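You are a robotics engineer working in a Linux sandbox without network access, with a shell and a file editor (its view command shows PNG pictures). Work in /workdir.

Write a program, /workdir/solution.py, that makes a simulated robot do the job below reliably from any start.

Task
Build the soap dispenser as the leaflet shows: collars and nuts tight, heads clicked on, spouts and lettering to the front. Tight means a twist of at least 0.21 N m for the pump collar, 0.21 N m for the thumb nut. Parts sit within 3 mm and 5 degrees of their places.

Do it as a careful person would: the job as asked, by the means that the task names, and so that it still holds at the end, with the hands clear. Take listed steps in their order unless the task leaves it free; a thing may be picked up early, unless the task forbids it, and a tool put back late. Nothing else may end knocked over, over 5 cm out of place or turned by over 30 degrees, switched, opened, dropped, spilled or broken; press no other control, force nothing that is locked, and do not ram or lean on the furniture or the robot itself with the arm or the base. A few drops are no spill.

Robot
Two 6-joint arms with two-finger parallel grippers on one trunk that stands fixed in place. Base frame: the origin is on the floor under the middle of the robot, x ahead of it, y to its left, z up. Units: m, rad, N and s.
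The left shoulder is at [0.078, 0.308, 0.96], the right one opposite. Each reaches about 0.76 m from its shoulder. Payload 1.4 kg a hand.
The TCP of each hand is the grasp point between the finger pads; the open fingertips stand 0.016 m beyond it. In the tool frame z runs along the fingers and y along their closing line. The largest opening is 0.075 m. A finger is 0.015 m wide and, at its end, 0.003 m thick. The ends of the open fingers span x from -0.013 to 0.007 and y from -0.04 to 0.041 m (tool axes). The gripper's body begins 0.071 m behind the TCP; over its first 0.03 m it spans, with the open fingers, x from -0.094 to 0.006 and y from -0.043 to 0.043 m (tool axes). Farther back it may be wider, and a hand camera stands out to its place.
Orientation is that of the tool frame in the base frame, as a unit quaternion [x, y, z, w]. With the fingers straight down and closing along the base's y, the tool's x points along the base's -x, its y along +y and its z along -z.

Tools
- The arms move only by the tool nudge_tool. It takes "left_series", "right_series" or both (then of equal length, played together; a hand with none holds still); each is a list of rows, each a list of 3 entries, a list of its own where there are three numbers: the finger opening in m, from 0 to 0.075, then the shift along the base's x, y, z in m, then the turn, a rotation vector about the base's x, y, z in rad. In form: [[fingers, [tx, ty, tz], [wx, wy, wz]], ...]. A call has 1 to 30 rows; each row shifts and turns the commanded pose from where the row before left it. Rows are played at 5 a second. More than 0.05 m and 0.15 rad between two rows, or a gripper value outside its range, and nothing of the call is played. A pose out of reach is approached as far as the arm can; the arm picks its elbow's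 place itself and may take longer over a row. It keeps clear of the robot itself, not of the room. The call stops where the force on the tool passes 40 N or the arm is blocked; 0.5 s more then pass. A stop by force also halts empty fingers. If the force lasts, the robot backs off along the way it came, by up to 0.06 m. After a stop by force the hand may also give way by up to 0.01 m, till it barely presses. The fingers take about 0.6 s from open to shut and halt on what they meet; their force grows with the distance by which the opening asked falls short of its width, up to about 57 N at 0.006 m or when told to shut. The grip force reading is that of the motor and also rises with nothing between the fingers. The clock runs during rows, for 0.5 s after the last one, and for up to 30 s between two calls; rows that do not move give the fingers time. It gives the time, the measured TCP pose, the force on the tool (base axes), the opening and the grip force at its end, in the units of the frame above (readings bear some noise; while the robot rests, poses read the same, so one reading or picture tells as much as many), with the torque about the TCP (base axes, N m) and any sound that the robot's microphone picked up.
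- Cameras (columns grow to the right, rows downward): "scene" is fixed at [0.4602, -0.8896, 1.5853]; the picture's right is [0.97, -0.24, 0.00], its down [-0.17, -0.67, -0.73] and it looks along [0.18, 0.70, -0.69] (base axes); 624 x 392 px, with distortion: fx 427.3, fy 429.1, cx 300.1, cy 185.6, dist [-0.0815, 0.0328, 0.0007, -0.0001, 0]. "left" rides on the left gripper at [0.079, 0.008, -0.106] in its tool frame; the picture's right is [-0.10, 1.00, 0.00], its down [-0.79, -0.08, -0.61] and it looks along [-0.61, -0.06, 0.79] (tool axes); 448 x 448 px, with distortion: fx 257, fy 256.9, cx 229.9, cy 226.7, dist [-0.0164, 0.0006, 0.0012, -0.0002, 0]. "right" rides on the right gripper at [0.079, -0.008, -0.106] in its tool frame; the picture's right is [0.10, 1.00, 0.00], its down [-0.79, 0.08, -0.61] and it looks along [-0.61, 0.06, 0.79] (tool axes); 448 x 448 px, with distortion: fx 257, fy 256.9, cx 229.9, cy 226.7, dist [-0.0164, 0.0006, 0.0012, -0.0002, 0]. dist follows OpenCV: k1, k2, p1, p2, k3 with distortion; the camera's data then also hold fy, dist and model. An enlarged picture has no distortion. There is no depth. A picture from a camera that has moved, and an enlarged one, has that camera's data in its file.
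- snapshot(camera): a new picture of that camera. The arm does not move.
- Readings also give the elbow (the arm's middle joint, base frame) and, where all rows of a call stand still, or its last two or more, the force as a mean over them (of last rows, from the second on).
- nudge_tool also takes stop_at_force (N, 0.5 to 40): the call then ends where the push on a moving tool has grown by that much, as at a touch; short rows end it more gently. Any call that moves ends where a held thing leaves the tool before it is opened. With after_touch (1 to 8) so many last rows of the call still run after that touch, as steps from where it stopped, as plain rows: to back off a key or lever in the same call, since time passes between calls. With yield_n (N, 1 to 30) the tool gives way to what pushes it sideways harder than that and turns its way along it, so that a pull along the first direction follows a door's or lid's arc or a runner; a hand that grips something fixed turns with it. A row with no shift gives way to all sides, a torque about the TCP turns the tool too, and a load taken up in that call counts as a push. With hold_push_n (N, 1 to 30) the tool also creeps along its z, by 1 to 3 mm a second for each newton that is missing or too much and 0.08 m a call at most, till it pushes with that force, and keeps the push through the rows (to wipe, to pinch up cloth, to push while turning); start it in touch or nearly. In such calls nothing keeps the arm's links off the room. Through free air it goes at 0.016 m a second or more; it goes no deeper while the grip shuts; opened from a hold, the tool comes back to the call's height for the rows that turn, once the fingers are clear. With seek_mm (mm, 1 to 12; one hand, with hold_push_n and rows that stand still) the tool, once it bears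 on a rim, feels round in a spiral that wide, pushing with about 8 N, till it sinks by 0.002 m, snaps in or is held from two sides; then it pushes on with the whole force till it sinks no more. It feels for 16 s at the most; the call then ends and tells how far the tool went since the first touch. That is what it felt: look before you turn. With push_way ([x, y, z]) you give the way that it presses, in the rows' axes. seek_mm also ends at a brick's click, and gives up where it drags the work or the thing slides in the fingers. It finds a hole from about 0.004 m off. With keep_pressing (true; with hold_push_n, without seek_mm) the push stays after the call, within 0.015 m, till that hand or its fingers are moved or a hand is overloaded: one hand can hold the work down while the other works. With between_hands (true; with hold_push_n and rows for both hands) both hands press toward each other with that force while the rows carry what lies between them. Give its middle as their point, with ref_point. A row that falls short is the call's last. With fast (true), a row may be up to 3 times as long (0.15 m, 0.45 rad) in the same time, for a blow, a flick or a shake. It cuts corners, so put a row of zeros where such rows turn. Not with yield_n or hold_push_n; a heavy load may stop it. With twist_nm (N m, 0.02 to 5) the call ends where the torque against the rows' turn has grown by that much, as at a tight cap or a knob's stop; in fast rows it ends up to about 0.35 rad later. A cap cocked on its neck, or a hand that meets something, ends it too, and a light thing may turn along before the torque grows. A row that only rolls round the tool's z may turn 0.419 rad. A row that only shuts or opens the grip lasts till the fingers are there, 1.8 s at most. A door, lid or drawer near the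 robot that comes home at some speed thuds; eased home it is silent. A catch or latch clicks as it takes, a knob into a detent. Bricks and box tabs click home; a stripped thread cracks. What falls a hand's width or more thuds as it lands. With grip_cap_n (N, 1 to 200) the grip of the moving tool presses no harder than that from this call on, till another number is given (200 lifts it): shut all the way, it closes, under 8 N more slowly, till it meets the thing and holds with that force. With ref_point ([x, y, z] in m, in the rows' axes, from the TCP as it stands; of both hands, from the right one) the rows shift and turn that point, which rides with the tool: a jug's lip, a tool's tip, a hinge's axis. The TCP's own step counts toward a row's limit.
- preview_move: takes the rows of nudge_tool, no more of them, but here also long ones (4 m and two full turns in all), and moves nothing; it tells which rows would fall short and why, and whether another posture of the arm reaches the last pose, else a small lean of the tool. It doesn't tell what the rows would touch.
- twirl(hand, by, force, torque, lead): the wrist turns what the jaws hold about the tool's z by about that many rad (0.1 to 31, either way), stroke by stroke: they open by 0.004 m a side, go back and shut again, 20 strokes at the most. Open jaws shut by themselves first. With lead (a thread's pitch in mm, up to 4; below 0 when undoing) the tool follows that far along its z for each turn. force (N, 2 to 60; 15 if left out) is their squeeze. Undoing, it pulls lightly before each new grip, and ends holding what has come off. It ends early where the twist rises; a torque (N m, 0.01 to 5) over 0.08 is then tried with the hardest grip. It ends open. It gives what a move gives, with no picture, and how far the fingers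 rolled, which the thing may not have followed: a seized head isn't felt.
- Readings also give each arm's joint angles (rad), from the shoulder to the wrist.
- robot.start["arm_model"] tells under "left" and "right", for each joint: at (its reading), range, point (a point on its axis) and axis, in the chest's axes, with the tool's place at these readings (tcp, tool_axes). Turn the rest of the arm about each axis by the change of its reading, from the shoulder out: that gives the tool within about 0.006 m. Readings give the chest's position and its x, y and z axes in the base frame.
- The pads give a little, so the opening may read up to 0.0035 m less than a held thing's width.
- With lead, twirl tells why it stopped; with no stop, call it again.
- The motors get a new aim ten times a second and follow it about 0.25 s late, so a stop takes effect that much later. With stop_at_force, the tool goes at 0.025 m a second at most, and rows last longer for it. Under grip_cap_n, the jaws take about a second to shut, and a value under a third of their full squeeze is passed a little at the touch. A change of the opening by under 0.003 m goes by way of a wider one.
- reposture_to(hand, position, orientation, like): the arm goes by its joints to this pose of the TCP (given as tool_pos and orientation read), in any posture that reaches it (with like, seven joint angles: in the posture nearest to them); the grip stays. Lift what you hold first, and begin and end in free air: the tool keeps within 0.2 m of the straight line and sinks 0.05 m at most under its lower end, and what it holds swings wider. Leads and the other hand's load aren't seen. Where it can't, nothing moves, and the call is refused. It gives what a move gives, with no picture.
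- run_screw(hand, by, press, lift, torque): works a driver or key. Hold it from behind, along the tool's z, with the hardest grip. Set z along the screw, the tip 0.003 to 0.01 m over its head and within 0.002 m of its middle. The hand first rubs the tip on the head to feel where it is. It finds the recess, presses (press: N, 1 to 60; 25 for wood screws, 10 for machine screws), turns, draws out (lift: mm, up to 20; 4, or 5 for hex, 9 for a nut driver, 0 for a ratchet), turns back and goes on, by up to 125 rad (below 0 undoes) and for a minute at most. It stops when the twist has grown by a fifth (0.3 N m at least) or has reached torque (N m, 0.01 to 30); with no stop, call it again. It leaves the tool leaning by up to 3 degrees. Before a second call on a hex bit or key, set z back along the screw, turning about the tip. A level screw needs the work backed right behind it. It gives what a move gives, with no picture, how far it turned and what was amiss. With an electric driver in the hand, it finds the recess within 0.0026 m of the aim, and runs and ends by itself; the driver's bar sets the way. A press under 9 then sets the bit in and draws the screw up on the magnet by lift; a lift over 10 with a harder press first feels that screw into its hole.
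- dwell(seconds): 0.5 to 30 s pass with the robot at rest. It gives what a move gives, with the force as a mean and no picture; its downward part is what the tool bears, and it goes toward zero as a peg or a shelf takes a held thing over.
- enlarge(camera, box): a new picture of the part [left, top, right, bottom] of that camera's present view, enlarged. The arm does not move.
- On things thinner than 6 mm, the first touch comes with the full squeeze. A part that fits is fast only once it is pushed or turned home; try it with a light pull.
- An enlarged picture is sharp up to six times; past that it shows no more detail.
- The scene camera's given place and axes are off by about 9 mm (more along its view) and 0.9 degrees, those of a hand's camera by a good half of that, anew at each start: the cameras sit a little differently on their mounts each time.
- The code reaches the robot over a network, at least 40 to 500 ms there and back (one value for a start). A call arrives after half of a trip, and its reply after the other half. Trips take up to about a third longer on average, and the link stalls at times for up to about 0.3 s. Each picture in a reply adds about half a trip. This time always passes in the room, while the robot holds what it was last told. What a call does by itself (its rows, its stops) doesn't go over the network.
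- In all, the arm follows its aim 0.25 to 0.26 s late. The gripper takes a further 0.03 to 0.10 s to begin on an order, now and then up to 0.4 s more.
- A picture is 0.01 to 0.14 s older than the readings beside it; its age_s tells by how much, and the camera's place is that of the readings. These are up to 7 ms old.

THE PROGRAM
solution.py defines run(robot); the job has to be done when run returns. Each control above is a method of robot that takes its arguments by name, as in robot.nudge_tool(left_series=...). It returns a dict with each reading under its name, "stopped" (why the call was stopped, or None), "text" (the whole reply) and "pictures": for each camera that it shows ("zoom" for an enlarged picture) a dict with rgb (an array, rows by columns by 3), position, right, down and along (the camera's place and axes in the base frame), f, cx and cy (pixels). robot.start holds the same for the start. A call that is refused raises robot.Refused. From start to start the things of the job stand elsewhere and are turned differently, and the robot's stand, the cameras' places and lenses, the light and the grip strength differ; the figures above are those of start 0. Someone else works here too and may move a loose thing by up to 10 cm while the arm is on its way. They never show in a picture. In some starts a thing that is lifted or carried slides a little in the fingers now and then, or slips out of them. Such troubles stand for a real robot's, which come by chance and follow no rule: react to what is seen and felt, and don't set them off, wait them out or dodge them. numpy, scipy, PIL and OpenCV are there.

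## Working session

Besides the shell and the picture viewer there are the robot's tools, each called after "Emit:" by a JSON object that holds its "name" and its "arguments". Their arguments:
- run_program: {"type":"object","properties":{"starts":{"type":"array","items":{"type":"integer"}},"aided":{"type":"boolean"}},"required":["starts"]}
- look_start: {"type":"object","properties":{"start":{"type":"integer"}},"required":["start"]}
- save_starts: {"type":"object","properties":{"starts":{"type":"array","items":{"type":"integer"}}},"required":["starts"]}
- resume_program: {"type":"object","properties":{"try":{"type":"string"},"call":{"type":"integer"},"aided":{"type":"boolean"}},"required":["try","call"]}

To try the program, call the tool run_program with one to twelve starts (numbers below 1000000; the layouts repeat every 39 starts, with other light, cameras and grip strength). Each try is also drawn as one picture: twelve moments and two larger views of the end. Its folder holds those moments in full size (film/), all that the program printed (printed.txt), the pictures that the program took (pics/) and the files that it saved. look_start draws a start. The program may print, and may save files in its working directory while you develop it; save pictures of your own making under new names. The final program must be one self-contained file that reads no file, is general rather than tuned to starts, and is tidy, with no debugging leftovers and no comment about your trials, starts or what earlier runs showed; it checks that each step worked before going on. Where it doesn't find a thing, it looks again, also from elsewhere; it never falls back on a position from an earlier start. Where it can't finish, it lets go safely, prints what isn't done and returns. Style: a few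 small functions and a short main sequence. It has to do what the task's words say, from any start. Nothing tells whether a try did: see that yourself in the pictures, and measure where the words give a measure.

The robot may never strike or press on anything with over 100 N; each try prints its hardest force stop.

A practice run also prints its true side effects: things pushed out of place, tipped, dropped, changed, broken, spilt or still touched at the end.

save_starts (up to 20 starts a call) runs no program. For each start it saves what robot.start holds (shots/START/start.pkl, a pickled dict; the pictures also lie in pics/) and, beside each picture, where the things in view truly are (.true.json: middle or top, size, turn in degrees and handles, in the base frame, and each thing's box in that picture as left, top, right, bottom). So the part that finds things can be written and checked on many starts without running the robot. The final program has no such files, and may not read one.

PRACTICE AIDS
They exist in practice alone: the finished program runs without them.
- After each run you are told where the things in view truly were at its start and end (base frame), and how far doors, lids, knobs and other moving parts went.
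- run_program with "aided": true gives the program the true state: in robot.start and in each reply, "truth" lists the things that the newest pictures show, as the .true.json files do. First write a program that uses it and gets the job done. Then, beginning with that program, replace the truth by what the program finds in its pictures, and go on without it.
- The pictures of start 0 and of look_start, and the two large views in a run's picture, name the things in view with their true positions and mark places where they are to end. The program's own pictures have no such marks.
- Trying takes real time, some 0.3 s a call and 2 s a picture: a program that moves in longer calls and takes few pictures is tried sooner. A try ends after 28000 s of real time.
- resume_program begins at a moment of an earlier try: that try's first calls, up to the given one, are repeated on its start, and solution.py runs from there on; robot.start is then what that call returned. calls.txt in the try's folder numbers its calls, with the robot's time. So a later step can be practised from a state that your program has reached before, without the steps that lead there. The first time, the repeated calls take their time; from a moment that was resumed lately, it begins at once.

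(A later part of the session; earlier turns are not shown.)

```bash
cd /workdir; cat src/f_move.py
```

```text
# ---------------------------------------------------------------- moving without touching

def obstacles(cell, *but):
    fixed = [(cell.shelf, np.eye(4))]
    if cell.mats[1].local is not None:
        fixed.append((cell.room, cell.mats[1].pose()))
    return fixed + [(thing.shape, thing.pose()) for thing in cell.known(*but)]


def surroundings(cell, arm):
    return obstacles(cell, arm.held) + cell.other(arm).bodies(45)


def clearance(balls, poses, bodies, far=.05):
    """For each pose, the least distance from spheres in its frame to these bodies."""
    centres = balls[:, :3] @ poses[:, :3, :3].swapaxes(1, 2) + poses[:, None, :3, 3]
    radii, room = np.tile(balls[:, 3], (len(poses), 1)), np.full(centres.shape[:2], far)
    for shape, pose in bodies:
        local = apply(inv(pose), centres)
        near = (abs(local - shape.middle()) < np.ptp(shape.points, axis=0) / 2 + far + radii[..., None]).all(2)
        room[near] = np.minimum(room[near], shape.distance(local[near]) - radii[near])
    return room.min(1)


def as_balls(points):
    return np.c_[points, np.zeros(len(points))]


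def laden_balls(arm):
    load = [as_balls(apply(arm.held.local, arm.held.shape.cloud))] if arm.held else []
    return np.concatenate([hand_balls(arm.width), hand_balls(max(arm.width, arm.opening)), *load])


def raised(arm, T, height):
    """A pose within reach that is like T, but at least so high."""
    outward = unit((T[:3, 3] - arm.base) * [1, 1, 0])
    lift = UP * max(height - T[Z, 3], 0)
    options = np.array([nudged(T, np.r_[lift - .06 * k * outward * DEG * 6, np.cross(outward, UP) * k * 3 * DEG])
                        for k in range(16)])
    return options[np.minimum(arm.slack(options), .03).argmax()]


def rate_way(arm, corners, bodies):
    """The length of a way through tool poses, a cost for flying close or low, and how deep it would strike."""
    joints, balls = [arm.joints(), *solve_joints(arm.base, np.array(corners))], laden_balls(arm)
    poses = np.array([joint_frames(arm.base, q)[-1] for a, b in zip(joints, joints[1:])
                      for q in np.linspace(a, b, int(abs(b - a).max() / .035) + 2)])
    steps = np.diff(poses[:, :3, 3], axis=0)
    along, room = np.r_[0, np.cumsum(np.linalg.norm(steps, axis=1))], clearance(balls, poses, bodies)
    wanted = np.minimum(np.minimum(room[0] + .2 * along, room[-1] + .2 * (along[-1] - along)), .03)
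    low = (poses[1:, Z, :3] @ balls[:, :3].T - balls[:, 3]).min(1) + poses[1:, Z, 3] < TABLE + .135
    risk = 60 * max((wanted - room).max() - .002, 0) + 3 * max(np.linalg.norm(steps[low, :2], axis=1).sum() - .05, 0)
    return along[-1], risk, min(room[0], room[-1], 0) - room.min()


def ways_to(arm, target):
    yield [target]
    for height in np.arange(.85, 1.11, .05):
        start, end = (raised(arm, T, height) for T in (arm.pose(), target))
        yield [start, end, target]
        yield [start, home(arm), end, target]


def go(cell, arm, target, hold=3):
    """Takes the hand to a pose by the shortest way that keeps clear of everything."""
    bodies, ways = surroundings(cell, arm), []
    for corners in ways_to(arm, target):
        length, risk, depth = rate_way(arm, corners, bodies)
        ways.append((length + risk, depth, corners))
        if not risk and (len(corners) < 4 or ways[-1][0] < ways[-2][0] - .3):
            break
    _, depth, corners = min(ways, key=lambda way: way[0])
    if depth > .002:
        raise Trouble(f'the {arm.name} hand has no free way')
    arm.sweep(corners, hold=hold)


def home(arm):
    return hand_at([.27, .34 * arm.side, 1.07], 0, 15 * DEG)


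def take_turn(cell, arm):
    """Sends the other arm home before this one works."""
    other = cell.other(arm)
    if np.linalg.norm(gap(other.pose(), home(other))[:3]) > .06:
        go(cell, other, home(other), hold=0)


def vantage(cell, arm, point, distance, yaw=0., pitch=15., room=.035, drawback=lambda eye: 0):
    """A free pose from which the camera sees a point well, near the given yaw off the arm's line and pitch."""
    line = np.arctan2(*(point - arm.base)[1::-1])
    options = np.array(list(itertools.product(range(-90, 91, 15), range(-16, 57, 8), (8, 16, 24), (1, 1.15, 1.3, 1.6))))
    poses = np.array([hand_at([0, 0, 0], line + a * DEG, b * DEG) for a, b, _, _ in options])
    sight = np.c_[-np.sin(options[:, 2] * DEG), 0 * options[:, 2], np.cos(options[:, 2] * DEG)] * options[:, 3:] * distance
    poses[:, :3, 3] = point - np.einsum('nij,nj->ni', poses[:, :3, :3], sight + arm.mount[:3, 3])
    costs = (((options - [yaw, pitch, 18, 1]) / [30, 15, 10, .25]) ** 2).sum(1)
    order = np.argsort(costs)
    order = order[arm.slack(poses[order]) > .06][:300]
    order = order[clearance(laden_balls(arm), poses[order], surroundings(cell, arm), room + .001) > room]
    least, best = np.inf, None
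    for k in itertools.takewhile(lambda k: costs[k] < least, order):
        cost = costs[k] + drawback(apply(poses[k], arm.mount[:3, 3]))
        if cost < least:
            least, best = cost, poses[k]
    return best


def view_from(cell, arm, point, distance, yaw=0., pitch=15., room=.035):
    take_turn(cell, arm)
    pose = vantage(cell, arm, np.asarray(point), distance, yaw, pitch, room)
    if pose is not None:
        go(cell, arm, pose)
    return pose is not None


# ---------------------------------------------------------------- finding things

def centre(thing):
    return apply(thing.pose(), thing.shape.middle())


def within(point, radius):
    return lambda places: np.linalg.norm((places - point)[:, :2], axis=1) < radius


def on_table(cell):
    def region(places):
        x, y, _ = apply(inv(cell.mats[1].pose()), places).T
        return (x > -.29) & (x < np.where(y > .42, .22, .07)) & (y > -.4) & (y < 1.03)
    return region


def search_near(cell, arm, thing, place, radius=.03, **options):
    """Searches for a thing around a place, from near by and enlarged, and learns from what is seen."""
    size = np.linalg.norm(np.ptp(thing.shape.points, axis=0))
    for yaw in 0, 40:
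        if view_from(cell, arm, place, .17 + radius + .55 * size, yaw, 10, .05):
            view = arm.photograph(place[None], radius + .55 * size)
            fit = cell.discover(view, arm, thing, within(place, radius + size / 4), nests=nests(cell, thing), **options)
            if fit:
                cell.belief.learn(arm.camera, thing, fit.pose, fit.weight, fit.pull)
                return True
    thing.forget()
    return False


def comb(cell, things, lookouts, region, distance=.4, **options):
    """Looks at places (arm, point, yaw) one after another until all these things are found."""
    for arm, point, yaw in lookouts:
        if things and view_from(cell, arm, point, distance, yaw, 10):
            view = arm.photograph()
            glimpsed = [thing for thing in things if cell.discover(view, arm, thing, region, **options)]
            found = [thing for thing in glimpsed if search_near(cell, arm, thing, centre(thing), **options)]
            things = [thing for thing in things if thing not in found]
    if things:
        raise Trouble('cannot find the ' + ', '.join(thing.name for thing in things))


def calibrate(cell, arm, mat):
    """Finds how the camera sits, finds the arm's mat, and learns the joints' errors from several views of it."""
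    for opening in .02, .04, .03, .012:
        arm.grip(opening)
        if cell.measure_fingers(arm) and opening > .02:
            break
    arm.opening = WIDEST
    lookouts = [(arm, [x, y * arm.side, TABLE], 0) for y in (.3, .45, .15) for x in (.43, .55, .33)]
    comb(cell, [mat], lookouts, lambda places: places[:, Y] * arm.side > 0, .46, sector=20 * DEG)
    for yaw, pitch, distance in (0, 30, .4), (-60, 15, .38), (-30, -5, .36), (60, 15, .38), (30, 35, .36):
        if view_from(cell, arm, centre(mat) * [1, 1, 0] + UP * TABLE, distance, yaw, pitch, .05):
            cell.look(arm, mat)


def nests(cell, thing):
    """Where a part may sit in the kit's holders or, once it was lost, in its seat: (parent, pose in it)."""
    (left, right), found = cell.mats, []
    if thing in cell.plates:
        found = [(left, shift(.075, y, 0)) for y in (.09, 0, -.09)]
    if thing in cell.inserts:
        found = [(right, shift(0, y, .0035)) for y in (.062, 0, -.062)]
    if thing is cell.bar:
        found = [(left, shift(0, 0, .008))]
    if thing in cell.missing and (seat := cell.seats.get(thing)) and seat.parent.placed():
        found += [(seat.parent, seat.local @ shift(0, 0, z)) for z in np.arange(0, min(seat.entry, .016), .002)]
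    return found


def take_stock(cell, arm, mat, things):
    """Finds the small parts on a mat; gives those that are not there."""
    middle = centre(mat) * [1, 1, 0] + UP * TABLE
    for yaw, ahead in (0, .02), (0, .12), (-35, .06), (35, .06):
        if things and view_from(cell, arm, middle + [ahead, 0, ahead / 2], .3, yaw):
            view = arm.photograph(apply(mat.pose(), mat.shape.points), .02)
            cell.measure(view, arm, mat)
            for thing in list(things):
                region = lambda places: (cell.floor(places) == cell.mats.index(mat)) & (not nests(cell, thing))
                fit = cell.discover(view, arm, thing, region, nests=nests(cell, thing))
                if fit:
                    cell.belief.learn(arm.camera, thing, fit.pose, fit.weight, fit.pull)
                    things.remove(thing)
    return things


def table_lookouts(cell, point):
    """Places from which to search the table, those near a point first."""
    places = apply(cell.mats[1].pose(), [(x, y, 0) for x in (-.17, .03) for y in (-.2, .05, .3, .55, .8)])
    places = sorted(places, key=lambda place: np.linalg.norm(place - point))
    return [(cell.arms[int(place[Y] < -.05)], place, yaw) for yaw in (0, 45, -45) for place in places]


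def survey(cell):
    for arm in cell.arms:
        arm.sweep([home(arm)])
    for arm, mat in zip(cell.arms, cell.mats):
        calibrate(cell, arm, mat)
    cell.mats[0].shape = left_mat_shape()
    missing = take_stock(cell, cell.right, cell.mats[1], cell.inserts + cell.collars + cell.nuts + cell.heads)
    between_mats = (centre(cell.mats[0]) + centre(cell.mats[1])) / 2 * [1, 1, 0] + UP * TABLE
    lookouts = [(cell.right, between_mats, 0), *table_lookouts(cell, between_mats)]
    comb(cell, [cell.bracket], lookouts, on_table(cell), .42)
    for arm in cell.right, cell.left:
        if view_from(cell, arm, centre(cell.bracket), .36, 0, 20):
            cell.look(arm, cell.bracket)
    missing += take_stock(cell, cell.left, cell.mats[0], cell.plates + [cell.bar])
    comb(cell, cell.refills + missing, table_lookouts(cell, centre(cell.mats[0]) + [.1, 0, 0]), on_table(cell), .4)
```

```bash
cd /workdir; cat src/g_plan.py src/h_hand.py
```

```text
# ---------------------------------------------------------------- choosing grips and stopovers

def pitch_of(tools):
    return np.arctan2(-tools[..., Z, X], -tools[..., Z, Z])


def backed_off(tools, distance):
    """Tool poses drawn back and up from what the open fingers are around."""
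    out = tools.copy()
    out[..., :3, 3] += distance * unit(UP - tools[..., :3, Z])
    return out


def pose_costs(arm, tools, *also):
    """How awkward tool poses are for an arm that must also reach some others; infinite if it cannot."""
    slack = np.min([arm.slack(poses) for poses in (tools, *also)], 0)
    tilt = ((pitch_of(tools) - 20 * DEG) / (35 * DEG)) ** 2 + (tools[..., Z, Y] / .4) ** 2
    roll = (solve_joints(arm.base, tools)[..., 5] / 1.8) ** 2
    return np.where(slack > .03, (.12 / (abs(slack) + .03)) ** 2 + tilt + roll, np.inf)


def crowding(tools, opening, bodies):
    """A cost for how near the open hand comes to these bodies; infinite if it touches them."""
    room = np.array([clearance(hand_balls(opening), tools, [body], .01) for body in bodies])
    return np.where(room.min(0) > 0, ((1 - room / .01) ** 2).sum(0), np.inf)


def grip_costs(cell, thing, grips, poses, rise):
    """The cost of holding a thing in each of these poses (rows) with each arm and grip (columns)."""
    tools, widths, extras = map(np.array, zip(*grips))
    tools, bodies = poses[:, None] @ tools, obstacles(cell, thing)
    costs = np.stack([pose_costs(arm, tools, shift(rise * UP) @ tools, backed_off(tools, .06)) for arm in cell.arms], 1)
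    lowest = (tools[..., Z, :3] @ BODY_BALLS[:, :3].T - BODY_BALLS[:, 3]).min(-1) * MM + tools[..., Z, 3]
    costs += np.where(lowest > TABLE, extras, np.inf)[:, None]
    costs[:, [arm.held not in (None, thing) for arm in cell.arms]] = np.inf
    for width in np.unique(widths):
        rows, columns = np.nonzero(np.isfinite(costs).any(1) & (widths == width))
        costs[rows, :, columns] += crowding(tools[rows, columns], width + .012, bodies)[:, None]
    return costs.reshape(len(poses), -1)


def free_places(cell, thing, least_y=-1, count=5):
    """Poses in which a thing could rest on open, level ground, all ways round."""
    grid = np.array(list(itertools.product(np.arange(-.2, .12, .02), np.arange(.1, .98, .02), [0])))
    places = apply(cell.mats[1].pose(), grid[grid[:, Y] > least_y])
    reach = np.ptp(thing.shape.points, axis=0).max() / 2
    floors = np.array([cell.floor(places + step) for step in circle(reach, 0, count=8)])
    places[:, Z] = TABLE + MAT * (floors[0] >= 0)
    spots = np.array([shift(place + .024 * UP) for place in places])
    bodies = [body for body in obstacles(cell, thing) if body[0] is not cell.room]
    room = clearance(np.array([[0, 0, .1, 0]]), spots, [(cell.room, cell.mats[1].pose())], .12)
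    for shape, pose in bodies:
        points = apply(pose, shape.cloud)
        points = points[points[:, Z] > TABLE + MAT + .003]
        if len(points):
            room = np.minimum(room, np.linalg.norm(places[:, None, :2] - points[:, :2], axis=2).min(1))
    far = np.min([np.linalg.norm((places - arm.base)[:, :2], axis=1) for arm in cell.arms], 0)
    scores = np.where((np.ptp(floors, axis=0) == 0) & (room > reach + .012), 1 + room - 2 * (far - .38) ** 2, -1)
    return np.array([shift(places[k]) @ turn(Z, yaw) @ rest for k in peaks(scores, places, .07, count)
                     for yaw in np.arange(0, 360, 20) * DEG for rest in thing.shape.rests]).reshape(-1, 4, 4)


def lift_out(cell, thing):
    """How far a thing must rise straight up to come free of what it sits in."""
    if thing.parent is cell.seats[thing].parent:
        return cell.seats[thing].clear + .01
    return .128 if thing.parent and thing in cell.inserts else .022


def first_grips(cell, thing):
    """The grips to choose from, and what it costs to begin with each of them in each hand."""
    if thing.parent not in cell.arms:
        return thing.shape.grips, grip_costs(cell, thing, thing.shape.grips, thing.pose()[None], lift_out(cell, thing))[0]
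    grips = [Grip(inv(thing.local), thing.parent.width, 0), *thing.shape.grips]
    return grips, np.where(np.arange(2 * len(grips)) == cell.arms.index(thing.parent) * len(grips), 0, np.inf)


def plan_move(cell, thing, goals, rise):
    """The arm and grip for the first move towards one of the goal poses, where it ends, and whether that is the goal."""
    grips, start = first_grips(cell, thing)
    ends, onward = goals, grip_costs(cell, thing, grips, goals, rise)
    if (start + onward).min() > 6 and len(stops := free_places(cell, thing)):
        ends, resting = np.r_[goals, stops], grip_costs(cell, thing, grips, stops, .02)
        for _ in range(3):
            onward = np.r_[onward[:len(goals)], resting + 3 + (resting + onward.min(0)).min(1)[:, None]]
    end, option = np.unravel_index((start + onward).argmin(), onward.shape)
    if not np.isfinite(start[option] + onward[end, option]):
        raise Trouble(f'no grip brings the {thing.name} to its place')
    side, index = divmod(option, len(grips))
    return cell.arms[side], grips[index], ends[end], end < len(goals)


# ---------------------------------------------------------------- picking up and putting down

CLOSE = np.array([.5 * MM, .5 * MM, 1.5 * MM, 1.2 * DEG, 1.2 * DEG, .8 * DEG])
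IN_HAND = np.array([1.5 * MM, .4 * MM, 1.5 * MM, 1 * DEG, 2.5 * DEG, 1 * DEG])
EMPTY = .0012     # the opening of fingers that have shut on nothing


def see(cell, arm, thing, spread):
    for more in 0, doubt(4, 2, 4, 4):
        thing.loosen(spread + more)
        if cell.look(arm, thing)[0]:
            return
    raise Lost(thing)


def reach_around(cell, arm, thing, grip):
    """Brings the open fingers around a thing, looking at it on the way."""
    target = lambda distance: backed_off(thing.pose() @ grip.tool, distance)
    above = min(apply(thing.pose(), thing.shape.points)[:, Z].max() - target(0)[Z, 3], .04)
    roomy = lambda extra: clearance(hand_balls(grip.width + extra), target(.004)[None], obstacles(cell, thing)) > .003
    take_turn(cell, arm)
    arm.opening = min(grip.width + next(filter(roomy, (.026, .018)), .012), WIDEST)
    go(cell, arm, target(above + .04))
    see(cell, arm, thing, doubt(3, .2, .2, 3))
    arm.slide(target(above + .015), target(.002))
    see(cell, arm, thing, doubt(1, .2, .2, 1))
    arm.trim(target(0), PINCH, CLOSE * [2, 2, 1, 2, 2, 2])
    if np.linalg.norm(arm.miss(target(0), PINCH, 0)[0][:3]) > .004:
        thing.shape.grips = [other for other in thing.shape.grips if other is not grip]
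        raise Trouble(f'the fingers do not get around the {thing.name}')


def pick(cell, arm, thing, grip):
    rise = lift_out(cell, thing)
    reach_around(cell, arm, thing, grip)
    arm.grip(0)
    if not -.005 < arm.width - grip.width < .003:
        raise Lost(thing)
    thing.put(arm, inv(grip.tool), IN_HAND, PINCH)
    arm.held = thing
    arm.slide(shift(rise * UP) @ arm.pose())
    check_hold(cell, arm)


def check_hold(cell, arm):
    """Measures how the held thing sits in the fingers, which may have changed."""
    for spread, least in (.4, .28), (4, GOOD_FIT):
        arm.held.loosen(spread * IN_HAND * [1, .1, 1, .1, 1, .1], PINCH)
        if arm.width > EMPTY and cell.look(arm, arm.held, least=least)[0]:
            return
    raise Lost(arm.held)


def let_go(cell, arm, width, away=.06):
    arm.relax(width + .012)
    arm.held = None
    take_turn(cell, arm)
    arm.slide(backed_off(arm.pose(), away))


def set_down(cell, arm, pose):
    """Stands or lays the held thing on the table."""
    thing = arm.held
    target = lambda height: shift(height * UP) @ pose @ inv(thing.local)
    go(cell, arm, target(.025))
    check_hold(cell, arm)
    arm.slide(target(.004), pace=.15)
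    arm.sink(.02, 2)
    thing.put(None, shift(*(thing.pose() - pose)[:2, 3], 0) @ pose, doubt(2, 1, 1, 2))
    let_go(cell, arm, arm.width + .01)
    see(cell, arm, thing, doubt(4, .2, .2, 4))


def post_observer(cell, arm, points):
    """Brings the other camera to where it sees these points across this one's line of sight; gives all viewers."""
    other, middle, bodies = cell.other(arm), points.mean(0), obstacles(cell, arm.held) + arm.bodies()
    sight = unit(middle - arm.camera.pose()[:3, 3])

    def drawback(eye):
        hidden = [shape.hides(apply(inv(pose), points), apply(inv(pose), eye), 0) for shape, pose in bodies]
        return 16 * np.any(hidden, 0).mean() + 12 * (unit(middle - eye) @ sight) ** 2

    pose = vantage(cell, other, middle, .29, -20 * other.side, 20, .04, drawback)
    if pose is None:
        return [arm]
    go(cell, other, pose)
    return [other, arm]


def around_mouth(thing, seat, reach):
    """Points of a part that is about to go into its seat, within reach of the rim."""
    points = apply(seat.pose() @ shift((seat.entry + .003) * UP), thing.shape.cloud)
    return points[abs(points[:, Z] - seat.pose()[Z, 3] - seat.mouth) < reach]


def watch_seat(cell, viewers, thing, seat, wide=False):
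    """Measures a part and the things around its seat, in one picture for each viewer; gives those seen."""
    points = around_mouth(thing, seat, .09)
    near = [other for other in cell.known(thing, *cell.mats) if other.parent not in (None, *cell.mats)
            and other.shape.distance(apply(inv(other.pose()), points)).min() < .03]
    things = list(dict.fromkeys([cell.bracket] * wide + [seat.parent, *near, thing]))
    points = np.concatenate([points, *(apply(each.pose(), each.shape.points) for each in (cell.bracket, thing) * wide)])
    cell.bracket.loosen(doubt(.5, .05, .05, .2))
    spots = [points]
    if thing is cell.bar and not wide:
        spots = [apply(seat.pose(), [(0, y * MM, z) for z in (-.02, .035)]) for y in POSTS]
    return {each for arm in viewers for spot in spots
            for each in itertools.compress(things, cell.look(arm, *things, at=spot, margin=.025))}


def keep_watch(cell, viewers, seat, wide=False):
    """Watches the seat of the last viewer's part, and makes sure of the part or the bracket if one is not seen."""
    thing = viewers[-1].held
    seen = watch_seat(cell, viewers, thing, seat, wide)
    if thing not in seen:
        check_hold(cell, viewers[-1])
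    if not seen - {thing} or wide and cell.bracket not in seen:
        see(cell, viewers[0], cell.bracket, doubt(2, .1, .1, 1))


def over_seat(thing, seat, height, aside=(0, 0)):
    """The tool pose that holds a part so high over its seat."""
    return seat.pose() @ shift(*aside, height) @ inv(thing.local)


def line_up(cell, viewers, seat, aside):
    """Steers the held part by sight until sinking would bring it into its seat."""
    arm, thing = viewers[-1], viewers[-1].held
    allowed = CLOSE * ([1, 1, 1.5, .5, .5, .3] if thing is cell.bar else [1, 1, 1.5, 1, 1, 1])
    arm.slide(over_seat(thing, seat, seat.entry + .008, aside), pace=.2)
    for count in range(6):
        keep_watch(cell, [arm] if count % 3 and thing is not cell.bar else viewers, seat)
        if seat.height(thing) < seat.entry + .0015:
            arm.slide(over_seat(thing, seat, seat.entry + .008, aside), pace=.2)
        tip = apply(thing.local, (seat.mouth - seat.entry) * UP)
        if arm.trim(over_seat(thing, seat, seat.entry, aside), tip, allowed * (1 + count / 5), .004):
            return


def after_contact(cell, viewers, seat):
    """Measures how high the held part is over its seat, allowing that a touch has shifted it or the bracket."""
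    thing = viewers[-1].held
    cell.bracket.loosen(doubt(1.2, .05, .05, .4))
    thing.loosen(IN_HAND * [.5, .1, .5, .1, .5, .1], PINCH)
    keep_watch(cell, viewers, seat)
    return seat.height(thing)


def slip_in(cell, viewers, seat):
    arm, depth = viewers[-1], min(.005, .55 * (seat.entry - seat.rest))
    return (arm.sink(seat.height(arm.held) - seat.entry + depth, 4)
            or after_contact(cell, viewers, seat) < seat.entry - depth / 2)


def snap_on(cell, viewers, seat):
    arm = viewers[-1]
    arm.snapped = False
    arm.sink(seat.height(arm.held), 3)
    for force in np.arange(5, 17, 1.5):
        if not arm.snapped:
            arm.press(force)
    return arm.snapped or after_contact(cell, viewers, seat) < .0015


def enter(cell, arm, seat, ease_in):
    """Lines the held part up and eases it into its seat, trying around that place if it meets the rim."""
    thing = arm.held
    go(cell, arm, over_seat(thing, seat, seat.clear + .018))
    check_hold(cell, arm)
    viewers = post_observer(cell, arm, around_mouth(thing, seat, .018)[::2])
    keep_watch(cell, viewers, seat, wide=True)
    if seat.clear > seat.entry:
        arm.trim(over_seat(thing, seat, seat.clear + .008), thing.local[:3, 3], 3 * CLOSE)
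    for aside in np.r_[np.zeros((2, 3)), circle(1.3 * MM, 0, count=4)][:, :2]:
        line_up(cell, viewers, seat, aside)
        if ease_in(cell, viewers, seat):
            return viewers
    raise Trouble(f'the {thing.name} does not go into its seat')


def push_home(cell, viewers, seat):
    """Sinks the held part as far into its seat as it slides, and lets go of it there."""
    arm, thing = viewers[-1], viewers[-1].held
    for force in 2, 5, 8:
        if seat.height(thing) > seat.rest + .004:
            arm.slide(over_seat(thing, seat, seat.rest), pace=.12)
        arm.sink(seat.height(thing) - seat.rest + .005, force)
        if after_contact(cell, viewers, seat) < seat.rest + .002:
            break
    else:
        raise Trouble(f'the {thing.name} sticks {seat.height(thing) / MM:.0f} mm above its seat')
    thing.put(seat.parent, seat.local @ shift(seat.height(thing) * bool(seat.rest) * UP), doubt(.5, .8, .6, 1))
    let_go(cell, arm, arm.width + .002)
    if thing not in watch_seat(cell, [arm], thing, seat):
        see(cell, arm, thing, doubt(.5, 1.5, 3, 1))


def bring(cell, thing, goals, rise):
    """Gets a thing in a grip that suits one of the goal poses, by way of stopovers; gives the arm and that goal."""
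    for _ in range(5):
        arm, grip, end, final = plan_move(cell, thing, goals, rise)
        if not arm.held:
            pick(cell, arm, thing, grip)
        if final:
            return arm, end
        set_down(cell, arm, end)
    raise Trouble(f'cannot bring the {thing.name} to its place')
```

```bash
cd /workdir; cat src/i_screw.py src/j_clear.py src/z_main.py
```

```text
# ---------------------------------------------------------------- threads and catches

LIGHT_GRIP = 10     # N; it slips before a thread can suffer
TIGHT = .4          # N m beyond the joints' friction


def stroke_poses(cell, arm, thing, pitch):
    """The tool poses, clockwise about a round part's axis, through which a hand can turn it."""
    grip = thing.shape.grips[0]
    point = apply(thing.pose() @ grip.tool, PINCH)
    yaws = np.arctan2(*(point - arm.base)[1::-1]) + np.arange(100, -101, -10) * DEG
    tools = np.array([hand_at(point, yaw, pitch) @ shift(-PINCH) for yaw in yaws])
    free = (arm.slack(tools) > .1) & (clearance(hand_balls(grip.width + .014), tools, obstacles(cell, thing)) > -.003)
    return tools[11 - np.cumprod(free[10::-1]).sum():10 + np.cumprod(free[10:]).sum()]


def stroke(arm, tools, drop, press, pace):
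    """Turns what the fingers hold through these poses, pressing on it as it drops."""
    tools = np.array([shift(-depth * UP) for depth in np.linspace(0, drop, len(tools))]) @ tools
    arm.follow(solve_joints(arm.base, tools[1:]), pace, lead=arm.pushing(-press * UP), fast=pace > 1)


def gauge(cell, arm, thing, seat, height, spread=.7):
    """Measures how high a part sits on its thread, given about how high it should."""
    for more in 1, 4:
        thing.put(seat.parent, seat.local @ shift(height * UP), doubt(.15 * more, spread * more, .3 * more ** 2))
        cell.bracket.loosen(doubt(1, .05, .05, .3) * more)
        if {thing} < watch_seat(cell, [arm], thing, seat):
            return seat.height(thing)
    raise Lost(thing)


def tighten(arm, thing, friction):
    """Turns a part on in small steps with the hardest grip; tells whether that took the twist of a tight one."""
    arm.grip(0)
    step = shift(centre(thing)) @ turn(Z, -3 * DEG) @ shift(-centre(thing))
    for count in range(18):
        arm.send([solve_joints(arm.base, step @ arm.command)] * 2)
        if arm.twist > friction + TIGHT or (count > 4 and arm.twist < friction + .08):
            break
    return arm.twist > friction + TIGHT


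def screw_down(cell, thing, seat):
    """Runs a part down its thread stroke by stroke and tightens it."""
    arm, pitch = max(itertools.product(cell.arms, np.array([15, 22, 30, 38]) * DEG),
                     key=lambda way: len(stroke_poses(cell, way[0], thing, way[1])) - 15 * way[1])
    tools, width, heights = stroke_poses(cell, arm, thing, pitch), thing.shape.grips[0].width, [seat.height(thing)]
    if len(tools) < 4:
        raise Trouble(f'no hand can turn the {thing.name}')
    reach_around(cell, arm, thing, Grip(inv(thing.pose()) @ tools[0], width, 0))
    drop, twists, tight = seat.lead * (len(tools) - 1) / 36, [.1], False
    for _ in range(int(heights[0] / drop * 1.5) + 12):
        arm.grip(0, LIGHT_GRIP)
        stroke(arm, tools, min(drop, heights[-1]), 1.5, 1.5)
        twists.append(arm.twist)
        arm.relax(width + .014)
        thing.local = seat.local @ shift(max(heights[-1] - drop, 0) * UP)
        tools = stroke_poses(cell, arm, thing, pitch)
        if heights[-1] - drop < .7 * MM or (len(heights) > 4 and heights[-5] - heights[-1] < drop):
            arm.sweep(tools[:len(tools) // 2 - 3:-1], pace=2, fast=True)
            tight = tighten(arm, thing, np.clip(np.median(twists), .08, .25))
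            arm.relax(width + .014)
            tools = tools[:len(tools) // 2]
        if not tight:
            arm.sweep(tools[::-1], pace=2.2, fast=True)
        heights.append(gauge(cell, arm, thing, seat, max(heights[-1] - drop, 0)))
        if tight:
            break
        tools = stroke_poses(cell, arm, thing, pitch)
        arm.trim(tools[0], PINCH, CLOSE * [5, 5, 1.6, 3, 3, 5], tries=3)
    arm.slide(backed_off(arm.pose(), .06))
    if not tight or heights[-1] > .002:
        raise Trouble(f'the {thing.name} is not tight, {heights[-1] / MM:.0f} mm above its seat')


# ---------------------------------------------------------------- bringing the bracket within reach of both hands

TRAIL = .26     # a bracket dragged by one post trails like a cart with wheels this far behind it


def best_spot(cell):
    """Where the bracket is best built on (x, y, yaw): between the mats, near the table's edge, facing the robot."""
    x, y, _ = cell.mats[1].pose()[:3, 3]
    return np.array([max(x - .205, .39), np.clip(-.02, y + .275, y + .31), 0])


def misplacement(spots, best):
    """Below 1 where the bracket stands well enough."""
    off = spots - best
    off[..., 2] = wrap(off[..., 2])
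    return abs(off / [.055, .045, 18 * DEG]).max(-1)


def spot_of(thing):
    return np.r_[thing.pose()[:2, 3], heading(thing.pose())]


def dragged(spots, post, way, length):
    """Where the bracket ends if a post is drawn along a line, at the angle way to the line from the other post."""
    outward = spots[..., 2] + np.sign(post) * np.pi / 2
    left = 2 * np.arctan(np.tan(way / 2) * np.exp(-length / TRAIL))
    place = (spots[..., 0] + 1j * spots[..., 1] + abs(post) * np.exp(1j * outward)
             + np.exp(1j * (outward + way)) * (length - abs(post) * np.exp(-1j * left)))
    return np.stack([place.real, place.imag, spots[..., 2] + way - left], -1)


def floor_plan(cell):
    """A function that tells how much room the bracket has at spots."""
    grid = np.moveaxis(np.mgrid[.1:.9:.004, -.5:.5:.004, :1], 0, -1)[:, :, 0] + UP * (TABLE + .004)
    room = np.min([thing.shape.distance(apply(inv(thing.pose()), grid))
                   for thing in cell.known(cell.bracket) if not thing.parent], 0)
    local = apply(inv(cell.mats[1].pose()), grid)
    room = np.min([room, cell.room.distance(local + .1 * UP), local[..., X] + .31], 0)
    rim = np.add.outer([-.043, .031], 1j * np.linspace(-.137, .137, 8)).ravel()

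    def room_at(spots):
        points = spots[..., :1] + 1j * spots[..., 1:2] + rim * np.exp(1j * spots[..., 2:])
        cells = (np.stack([points.real, points.imag], -1) - grid[0, 0, :2]) / .004 + .5
        rows, columns = np.moveaxis(np.clip(cells.astype(int), 0, np.array(room.shape) - 1), -1, 0)
        return room[rows, columns].min(-1)
    return room_at


def plan_drags(cell, first_drags):
    """Of the first drags (post, way, length) that a hand can make, the one that starts the shortest series."""
    room_at, best, spots, firsts, costs = floor_plan(cell), best_spot(cell), spot_of(cell.bracket)[None], None, np.zeros(1)
    drags = np.array(np.meshgrid(np.array(POSTS) * MM, np.arange(-120, 121, 15) * DEG, np.arange(.02, .17, .02), indexing='ij'))
    margin = min(room_at(spots)[0] - .004, .008)
    for _ in range(9):
        ends = dragged(spots[:, None, None, None], *drags)
        post = ends[..., :2] + drags[0, ..., None] * np.stack([-np.sin(ends[..., 2]), np.cos(ends[..., 2])], -1)
        reach = np.min([np.linalg.norm(post - arm.base[:2], axis=-1) for arm in cell.arms], 0)
        room = np.minimum.accumulate(room_at(ends), -1)
        free = (room > margin) & (np.maximum.accumulate(reach, -1) < .68)
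        parents, *which = np.nonzero(free if firsts is not None else free & first_drags(drags, ends[0], free[0]))
        if not len(parents):
            break
        spots, made = ends[(parents, *which)], drags[(slice(None), *which)].T
        firsts = made if firsts is None else firsts[parents]
        costs = costs[parents] + np.maximum(.025 - room[(parents, *which)], 0) * 15 + abs(made[:, 1]) ** 4 / 100
        off = misplacement(spots, best)
        if off.min() < .6:
            return firsts[np.where(off < .6, costs + off, np.inf).argmin()]
        order = np.argsort(costs + abs(wrap(spots[:, 2])) / .6 + np.linalg.norm(spots[:, :2] - best[:2], axis=1) / .12)
        kept = order[np.sort(np.unique((spots[order] // [.015, .015, .1]) @ [1, 1e3, 1e6], return_index=True)[1])[:250]]
        spots, firsts, costs = spots[kept], firsts[kept], costs[kept]
    raise Trouble('there is no room to turn the bracket round')


def post_shift(bracket, post, way, length):
    return length * (bracket.pose() @ turn(Z, np.sign(post) * np.pi / 2 + way))[:3, X]


def drag_costs(cell, drags):
    """The cost of each drag (rows) with each arm and grip (columns)."""
    bracket = cell.bracket
    tools, start = np.array([grip.tool for grip in bracket.shape.grips]), bracket.pose()
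    poses = np.array([start] + [shift(post_shift(bracket, *drag)) @ start for drag in drags])
    costs = grip_costs(cell, bracket, bracket.shape.grips, poses, 0)
    costs = costs[0] + costs[1:]
    for row, drag, (x, y, yaw) in zip(costs, drags, dragged(spot_of(bracket), *drags.T)):
        end = inv(shift(x, y, TABLE) @ turn(Z, yaw)) @ shift(post_shift(bracket, *drag)) @ start
        fits = (tools[:, Y, 3] * drag[0] > 0) & (clearance(hand_balls(.024), end @ tools, [(bracket.shape, np.eye(4))]) > 0)
        row[~np.tile(fits, 2)] = np.inf
    return costs


def drag(cell, post, way, length):
    bracket = cell.bracket
    side, index = divmod(drag_costs(cell, np.array([[post, way, length]])).argmin(), len(bracket.shape.grips))
    arm, grip = cell.arms[side], bracket.shape.grips[index]
    reach_around(cell, arm, bracket, grip)
    arm.grip(0, 20)
    start, step, pull = arm.pose(), post_shift(bracket, post, way, length), 3 + 3 * abs(np.cos(way))
    for _ in range(4):
        arm.slide(shift(step) @ start, pace=.25, lead=arm.pushing(pull * unit(step)))
        short = length - unit(step) @ (arm.pose() - start)[:3, 3]
        if short < .008:
            break
        pull = min(pull + short / .008, 11)
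    x, y, yaw = dragged(spot_of(bracket), post, way, length - short)
    bracket.put(None, shift(x, y, TABLE) @ turn(Z, yaw), doubt(5, .5, .2, 7), apply(arm.pose(), PINCH))
    let_go(cell, arm, grip.width + .012, .1)
    view_from(cell, arm, centre(bracket), .33, 0, 20)
    see(cell, arm, bracket, doubt(2, .2, .1, 1))


def park(cell, thing):
    """Puts a thing beside the left mat, out of the way and upright if it can stand."""
    places = free_places(cell, thing, .55 if thing in cell.refills else -1)
    if not len(places):
        raise Trouble(f'there is no room to put the {thing.name} aside')
    set_down(cell, *bring(cell, thing, places[places[:, Z, Z] > places[:, Z, Z].max() - .1], .02))


def make_room(cell):
    """Clears the refills from around the bracket and drags it to where both hands can work on it."""
    bracket, placed = cell.bracket, lambda: misplacement(spot_of(cell.bracket), best_spot(cell)) < 1
    for refill in sorted(cell.refills, key=lambda refill: -centre(refill)[Y]):
        near = bracket.shape.distance(apply(inv(bracket.pose()), centre(refill))) < .13
        in_the_way = apply(inv(cell.mats[1].pose()), centre(refill))[Y] < .49 and (near or not placed())
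        if refill.parent in cell.arms or in_the_way and not refill.parent:
            park(cell, refill)

    def first_drags(drags, ends, free):
        free = free.copy()
        free[free] = drag_costs(cell, drags[:, free].T).min(1) < 25
        return free

    for _ in range(14):
        if placed():
            return
        drag(cell, *plan_drags(cell, first_drags))
    raise Trouble('the bracket does not come round')


# ---------------------------------------------------------------- the job

def install(cell, thing):
    seat = cell.seats[thing]
    if not seat.holds(thing):
        arm, goal = bring(cell, thing, seat.pose() @ thing.shape.turns, seat.clear + .018)
        thing.local = thing.local @ inv(goal) @ seat.pose()
        push_home(cell, enter(cell, arm, seat, snap_on if thing in cell.heads else slip_in), seat)
    if not seat.holds(thing):
        raise Trouble(f'the {thing.name} is not in its seat')
    if seat.lead:
        screw_down(cell, thing, seat)


def withdraw(cell, arm):
    """Takes a hand out of whatever it was doing; it keeps only a part that it carries."""
    arm.send([arm.q + arm.sag] * 2)
    if not arm.held:
        arm.grip(max(arm.opening, arm.width + .012))
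    for _ in range(6):
        if clearance(laden_balls(arm), arm.pose()[None], obstacles(cell, arm.held)) > .02:
            break
        arm.slide(shift(.03 * UP) @ arm.pose() if arm.held else backed_off(arm.pose(), .03))


def recover(cell, trouble):
    """Frees the hands after a step went wrong, and finds again what has slipped from them or was moved."""
    lost = [trouble.thing] if isinstance(trouble, Lost) and trouble.thing.parent not in cell.arms else []
    for arm in cell.arms:
        withdraw(cell, arm)
        if arm.held and arm.width < EMPTY:
            lost, arm.held = lost + [arm.held], None
    for thing in lost:
        cell.missing[thing] = np.minimum(centre(thing), [np.inf, np.inf, TABLE + .07])
        thing.forget()
    for thing, place in list(cell.missing.items()):
        arms = sorted(cell.arms, key=lambda arm: np.linalg.norm(place - arm.base))
        if not any(search_near(cell, arm, thing, place, .12) for arm in arms):
            comb(cell, [thing], table_lookouts(cell, place), on_table(cell))
        del cell.missing[thing]
        if thing is cell.bracket:
            make_room(cell)


def persist(cell, step, *things):
    """Does a step, and after trouble recovers and goes on with it from where things then are."""
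    trouble = None
    for _ in range(7):
        try:
            if trouble:
                recover(cell, trouble)
            return step(cell, *things)
        except Trouble as problem:
            trouble = problem
    raise trouble


def clear_hands(cell):
    for arm in cell.arms:
        with contextlib.suppress(Trouble):
            withdraw(cell, arm)
            if arm.held and arm.width > EMPTY:
                park(cell, arm.held)
        with contextlib.suppress(Trouble):
            go(cell, arm, home(arm))


def run(robot):
    cell = Cell(robot)
    parts = list(cell.seats)
    try:
        persist(cell, survey)
        persist(cell, make_room)
        while parts:
            persist(cell, install, parts[0])
            del parts[0]
    except Trouble as trouble:
        print(f'Stopped, as {trouble}. Not done:', ', '.join(part.name for part in parts))
    clear_hands(cell)
```

```bash
cd /workdir; cat dev/m7.py dev/build.py dev/lib.py dev/ld.py dev/hit.py dev/lg.sh dev/show.py dev/ed.py; ls dev runs/022 runs/022/*| head -120
```

```text
for n in ('recover','withdraw','park','make_room'): traced(n)
_drag=drag
def drag(cell,*a):
    want=dragged(spot_of(cell.bracket),*a); say('DRAG',np.array(a)*[1e3,1/DEG,1e3]); _drag(cell,*a); say('DRAGGED',spot_of(cell.bracket)*[1e3,1e3,1/DEG],'wanted',want*[1e3,1e3,1/DEG])
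_persist=persist
def persist(cell,step,*things):
    tag=things[0].name if things else step.__name__.replace('g','make_room') if step.__name__=='g' else step.__name__
    if tag in DEV['done']: return
    def logged(*a):
        try: return step(*a)
        except Trouble as e: say('FAILED',tag,':',e); print('c%d %s: %s'%(DEV['n'],tag,e)); raise
        except Exception as e: say('FAILED',tag,traceback.format_exc()); print('c%d %s: EXC %r'%(DEV['n'],tag,e)); raise Trouble(repr(e))
    _persist(cell,logged,*things); DEV['done'].append(tag); checkpoint(cell,tag,done=list(DEV['done']))
def dev_main(cell,state):
    global Cell
    DEV['done']=list(state['extra'].get('done',['survey'])) if state else []
    if state: cell.mats[0].shape=left_mat_shape()
    Cell=lambda robot:cell; real_run(None)
import sys,glob,zlib,base64
# build.py main.py [checkpoint]  -> dev solution ;  build.py final
src=''.join(open(f).read() for f in sorted(glob.glob('/workdir/src/[a-z]_*.py')))
if sys.argv[1]!='final':
    st=base64.b85encode(zlib.compress(open(sys.argv[2],'rb').read())).decode() if len(sys.argv)>2 else ''
    src+=open('/workdir/dev/wrap.py').read()+open('/workdir/dev/tr2.py').read()+open(sys.argv[1]).read()+'\nSTATE = %r\n'%st
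compile(src,'solution.py','exec'); open('/workdir/solution.py','w').write(src); print(src.count('\n'),'lines')
import pickle,glob,time,sys,os
_src=os.environ.get('SRC','abc')
for _f in sorted(glob.glob('/workdir/src/[%s]_*.py'%_src)): exec(compile(open(_f).read(),_f,'exec'),globals())
np.set_printoptions(precision=2,suppress=True,linewidth=200)
def draw(view,items,scale=1,gain=1.3,flip=True):
    im=cv2.resize(np.clip(view.smooth[...,::-1]*float(gain),0,255).astype(np.uint8),None,fx=scale,fy=scale,interpolation=cv2.INTER_CUBIC)
    for shape,T in items:
        o=Outline(view,shape,T,3 if scale==1 else 2)
        if len(o.points):
            for u,w in zip(o.project(T)[0],o.match(T,1.2)[1]):
                x,y=np.round((u+.5)*scale-.5).astype(int); im[y:y+scale,x:x+scale]=(0,255,0) if w>.15 else (255,0,255)
    return im[::-1,::-1].copy() if flip else im
def sheet(ims,cols,name='/workdir/dev/v.png'):
    ims=list(ims); h=max(i.shape[0] for i in ims); w=max(i.shape[1] for i in ims)
    ims=[cv2.copyMakeBorder(i,0,h-i.shape[0],0,w-i.shape[1],0) for i in ims]
    while len(ims)%cols: ims.append(ims[0]*0)
    cv2.imwrite(name,np.vstack([np.hstack(ims[k:k+cols]) for k in range(0,len(ims),cols)]))
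def bundle(par,sd,make,obs,sigs=(4,3,2,2,1.5,1.2,1.2,1.2),quiet=False):
    """make(dims)->dict of shapes; par: dims (scalars) and poses (arrays); obs: (view, shape name, fn(par)->T, pose names, screens fn)"""
    par={k:np.array(v,float) for k,v in par.items()}; p0={k:v.copy() for k,v in par.items()}; idx={}; n=0
    for k in sd: idx[k]=n; n+=par[k].size
    W=np.concatenate([np.ones(par[k].size)/np.ravel(sd[k])**2 for k in sd]); flat=lambda p:np.concatenate([p[k].ravel() for k in sd])
    dims=[k for k in sd if par[k].ndim==0]
    for sig in sigs:
        H=np.diag(W); g=-W*(flat(par)-flat(p0)); sc=[]; S=make(par); S2={k:make({**par,k:par[k]+.01}) for k in dims}
        for v,name,fn,names,scr in obs:
            T=fn(par); v.screens=scr(par,S) if scr else []; o=Outline(v,S[name],T,3)
            if len(o.points)<5: continue
            U,N,_=o.project(T); d,w,Jp=o.match(T,sig); sc.append(w.mean()); cols=[]; J=[]; P=o.points
            for nm in names:
                if nm in sd:
                    for i in range(par[nm].size):
                        q=dict(par); q[nm]=par[nm].copy(); q[nm].flat[i]+=1e-6; J.append(Jp@log6(inv(T)@fn(q))/1e-6); cols.append(idx[nm]+i)
            for k in dims:
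                if abs(S2[k][name].points-S[name].points).max()>0:
                    o.bind(S2[k][name]); J.append(((v.pixels(apply(T,o.points))-U)*N).sum(1)/.01); cols.append(idx[k])
            J=np.array(J).T; w=w/sig**2/2; H[np.ix_(cols,cols)]+=J.T@(J*w[:,None]); g[cols]+=J.T@(w*d)
        x=np.linalg.solve(H,g)
        for k in sd: par[k]=par[k]+x[idx[k]:idx[k]+par[k].size].reshape(par[k].shape)
    e=np.sqrt(np.diag(np.linalg.inv(H)))
    if not quiet: print('score %.2f'%np.mean(sc),' '.join('%s=%.2f(%.2f)'%(k,par[k],e[idx[k]]) for k in dims))
    return par
def picfile(run,call):
    run=run if '/' in run else '/workdir/runs/'+run
    calls=[int(l.split()[0]) for l in open(run+'/calls.txt') if 'enlarge' in l]; fs=sorted(glob.glob(run+'/pics/*_zoom.png'),key=lambda f:int(f.split('/')[-1].split('_')[0]))
    return fs[len(fs)-len(calls)+calls.index(call)]
def pic(run,call):
    import json; f=picfile(run,call); d=json.load(open(f[:-3]+'json')); d['rgb']=cv2.imread(f)[...,::-1].copy(); return d
def fmt(T): return '(%.1f %.1f %.1f | %.1f %.1f %.1f)' % (*T[:3, 3] * 1e3, *log6(T)[3:] / DEG)
def shape_of(n):
    w=n.split()
    if w[-1]=='plate': return plate_shape(w[0])
    if w[-1]=='refill': return refill_shape(w[0])
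    return {'bracket':bracket_shape,'insert':insert_shape,'collar':collar_shape,'lock':bar_shape,'nut':nut_shape,'head':head_shape,'left':left_mat_shape,'right':right_mat_shape}[w[0]]()
import functools; shape_of=functools.lru_cache(None)(shape_of)
def load_fits(run): return pickle.load(open(f'/workdir/runs/{run}/fits.pkl','rb'))
def screens_of(f): return [(shape_of(n),T,m) for n,T,m in f['screens'][:-2] if n]+[(hand_shape(round(w/MM)),T,m) for w,(n,T,m) in zip(f['widths'],f['screens'][-2:])]
import os; os.environ['SRC']='a-z'
exec(open('/workdir/dev/lib.py').read())
class Rb:
    start=pickle.load(open('/workdir/shots/0/start.pkl','rb'))
def load(run,call):
    state=pickle.load(open(f'/workdir/runs/{run}/cp_{call:04d}.pkl','rb')); cell=Cell(Rb); cell.belief.cov=state['cov']; ms=cell.belief.members
    for m,d in zip(ms,state['members']):
        for k,v in d.items(): setattr(m,k,ms[v[1]] if isinstance(v,tuple) and v[0]=='member' else v)
    return cell
def moves(run): return {m['n']:m for m in pickle.load(open(f'/workdir/runs/{run}/moves.pkl','rb'))}
# hit.py run from to : forces and nearest things along the moves
exec(open('/workdir/dev/ld.py').read())
run,a,b=sys.argv[1],int(sys.argv[2]),int(sys.argv[3]); cps=[int(f[-8:-4]) for f in glob.glob(f'/workdir/runs/{run}/cp_*.pkl')]
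cell=load(run,max(c for c in cps if c<=a)); M=moves(run)
for n in range(a,b+1):
    if n in M:
        m=M[n]; arm=getattr(cell,m['arm']); arm.q=m['q']; arm.way=m['way']; T=arm.pose(); bl=hand_balls(m['width']); out=[]
        for name,sh,P in [(t.name,t.shape,t.pose()) for t in cell.known()]+[('room',cell.room,cell.mats[1].pose()),('shelf',cell.shelf,np.eye(4))]:
            d=sh.distance(apply(inv(P)@T,bl[:,:3]))-bl[:,3]
            if d.min()<.012: out.append('%s %.0f %s'%(name,d.min()*1e3,(bl[d.argmin(),:3]*1e3).round().astype(int)))
        print(n,m['arm'][0],(T[:3,3]*1e3).round().astype(int),'y%.0f p%.0f'%(heading(T@turn(Z,np.pi/2))/DEG-90,pitch_of(T)/DEG),'w%.0f'%(m['width']*1e3),'F',np.round(m['force']).astype(int),'T',np.round(m['torque'],1),'lag',(m['lag']*1e3).round().astype(int),'; '.join(out))
#!/bin/bash
# lg.sh run from to [grep -v pattern]
awk -v a=$2 -v b=$3 '{c=substr($2,2)+0; if($2 ~ /^c[0-9]+$/){keep=(c>=a&&c<=b)} if(keep){$1="";print}}' /workdir/runs/$1/log.txt | sed -E 's/ tilt [0-9.]+//; s/ [0-9.]+s$//; s/ +/ /g; s/^ //' | grep -v "stops so far" | grep -vE "${4:-^$}" | cut -c1-${5:-160}
# show.py cols run call call ... [run call ...] : raw pictures (upright), v<call> for overlays
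exec(open('/workdir/dev/lib.py').read())
ims=[]
for a in sys.argv[2:]:
    if '_' in a: run=a; continue
    im=cv2.imread(f'/workdir/runs/{run}/v{int(a[1:]):04d}.jpg') if a[0]=='v' else np.clip(255*(pic(run,int(a))['rgb'][::-1,::-1,::-1]/255)**.75,0,255).astype(np.uint8)
    im=im.copy(); cv2.putText(im,run[4:]+' '+a,(3,12),0,.4,(0,255,255),1); ims.append(im)
sheet(ims,int(sys.argv[1]))
def sub(p,*pairs):
    p=p if p[0]=='/' else '/workdir/src/'+p; s=open(p).read()
    for a,b in zip(pairs[::2],pairs[1::2]):
        if isinstance(a,tuple): i=s.index(a[0]); a=s[i:s.index(a[1],i) if a[1] else None]
        assert s.count(a)==1,(s.count(a),a); s=s.replace(a,b)
    open(p,'w').write(s)
dev:
base0.py
build.py
bun.py
cal.py
cal2.py
d
dump.py
e1.py
e2.py
e3.py
e4.py
e5.py
e6.py
e7.py
ed.py
fing.py
fr1.py
fr2.py
hit.py
kin.py
kin0.py
ld.py
leaf.png
leaf.py
lg.sh
lib.py
m0.png
m1.py
m12.png
m18.png
m2.py
m3.py
m4.py
m5.py
m6.png
m6.py
m7.py
met1.py
met10.py
met11.py
met2.py
met3.py
met4.py
met5.py
met6.py
met7.py
met8.py
met9.py
mock.py
mock10
mock10.out
mock12
mock4
mont.py
o.txt
shapes.py
show.py
src_012
t.py
t2.py
t3.py
t4.py
t5.py
t6.py
t7.py
top.py
tr.py
tr2.py
v.png
v2.png
vis.py
w.png
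wrap.pyls: cannot access 'runs/022': No such file or directory
ls: cannot access 'runs/022/*': No such file or directory
```

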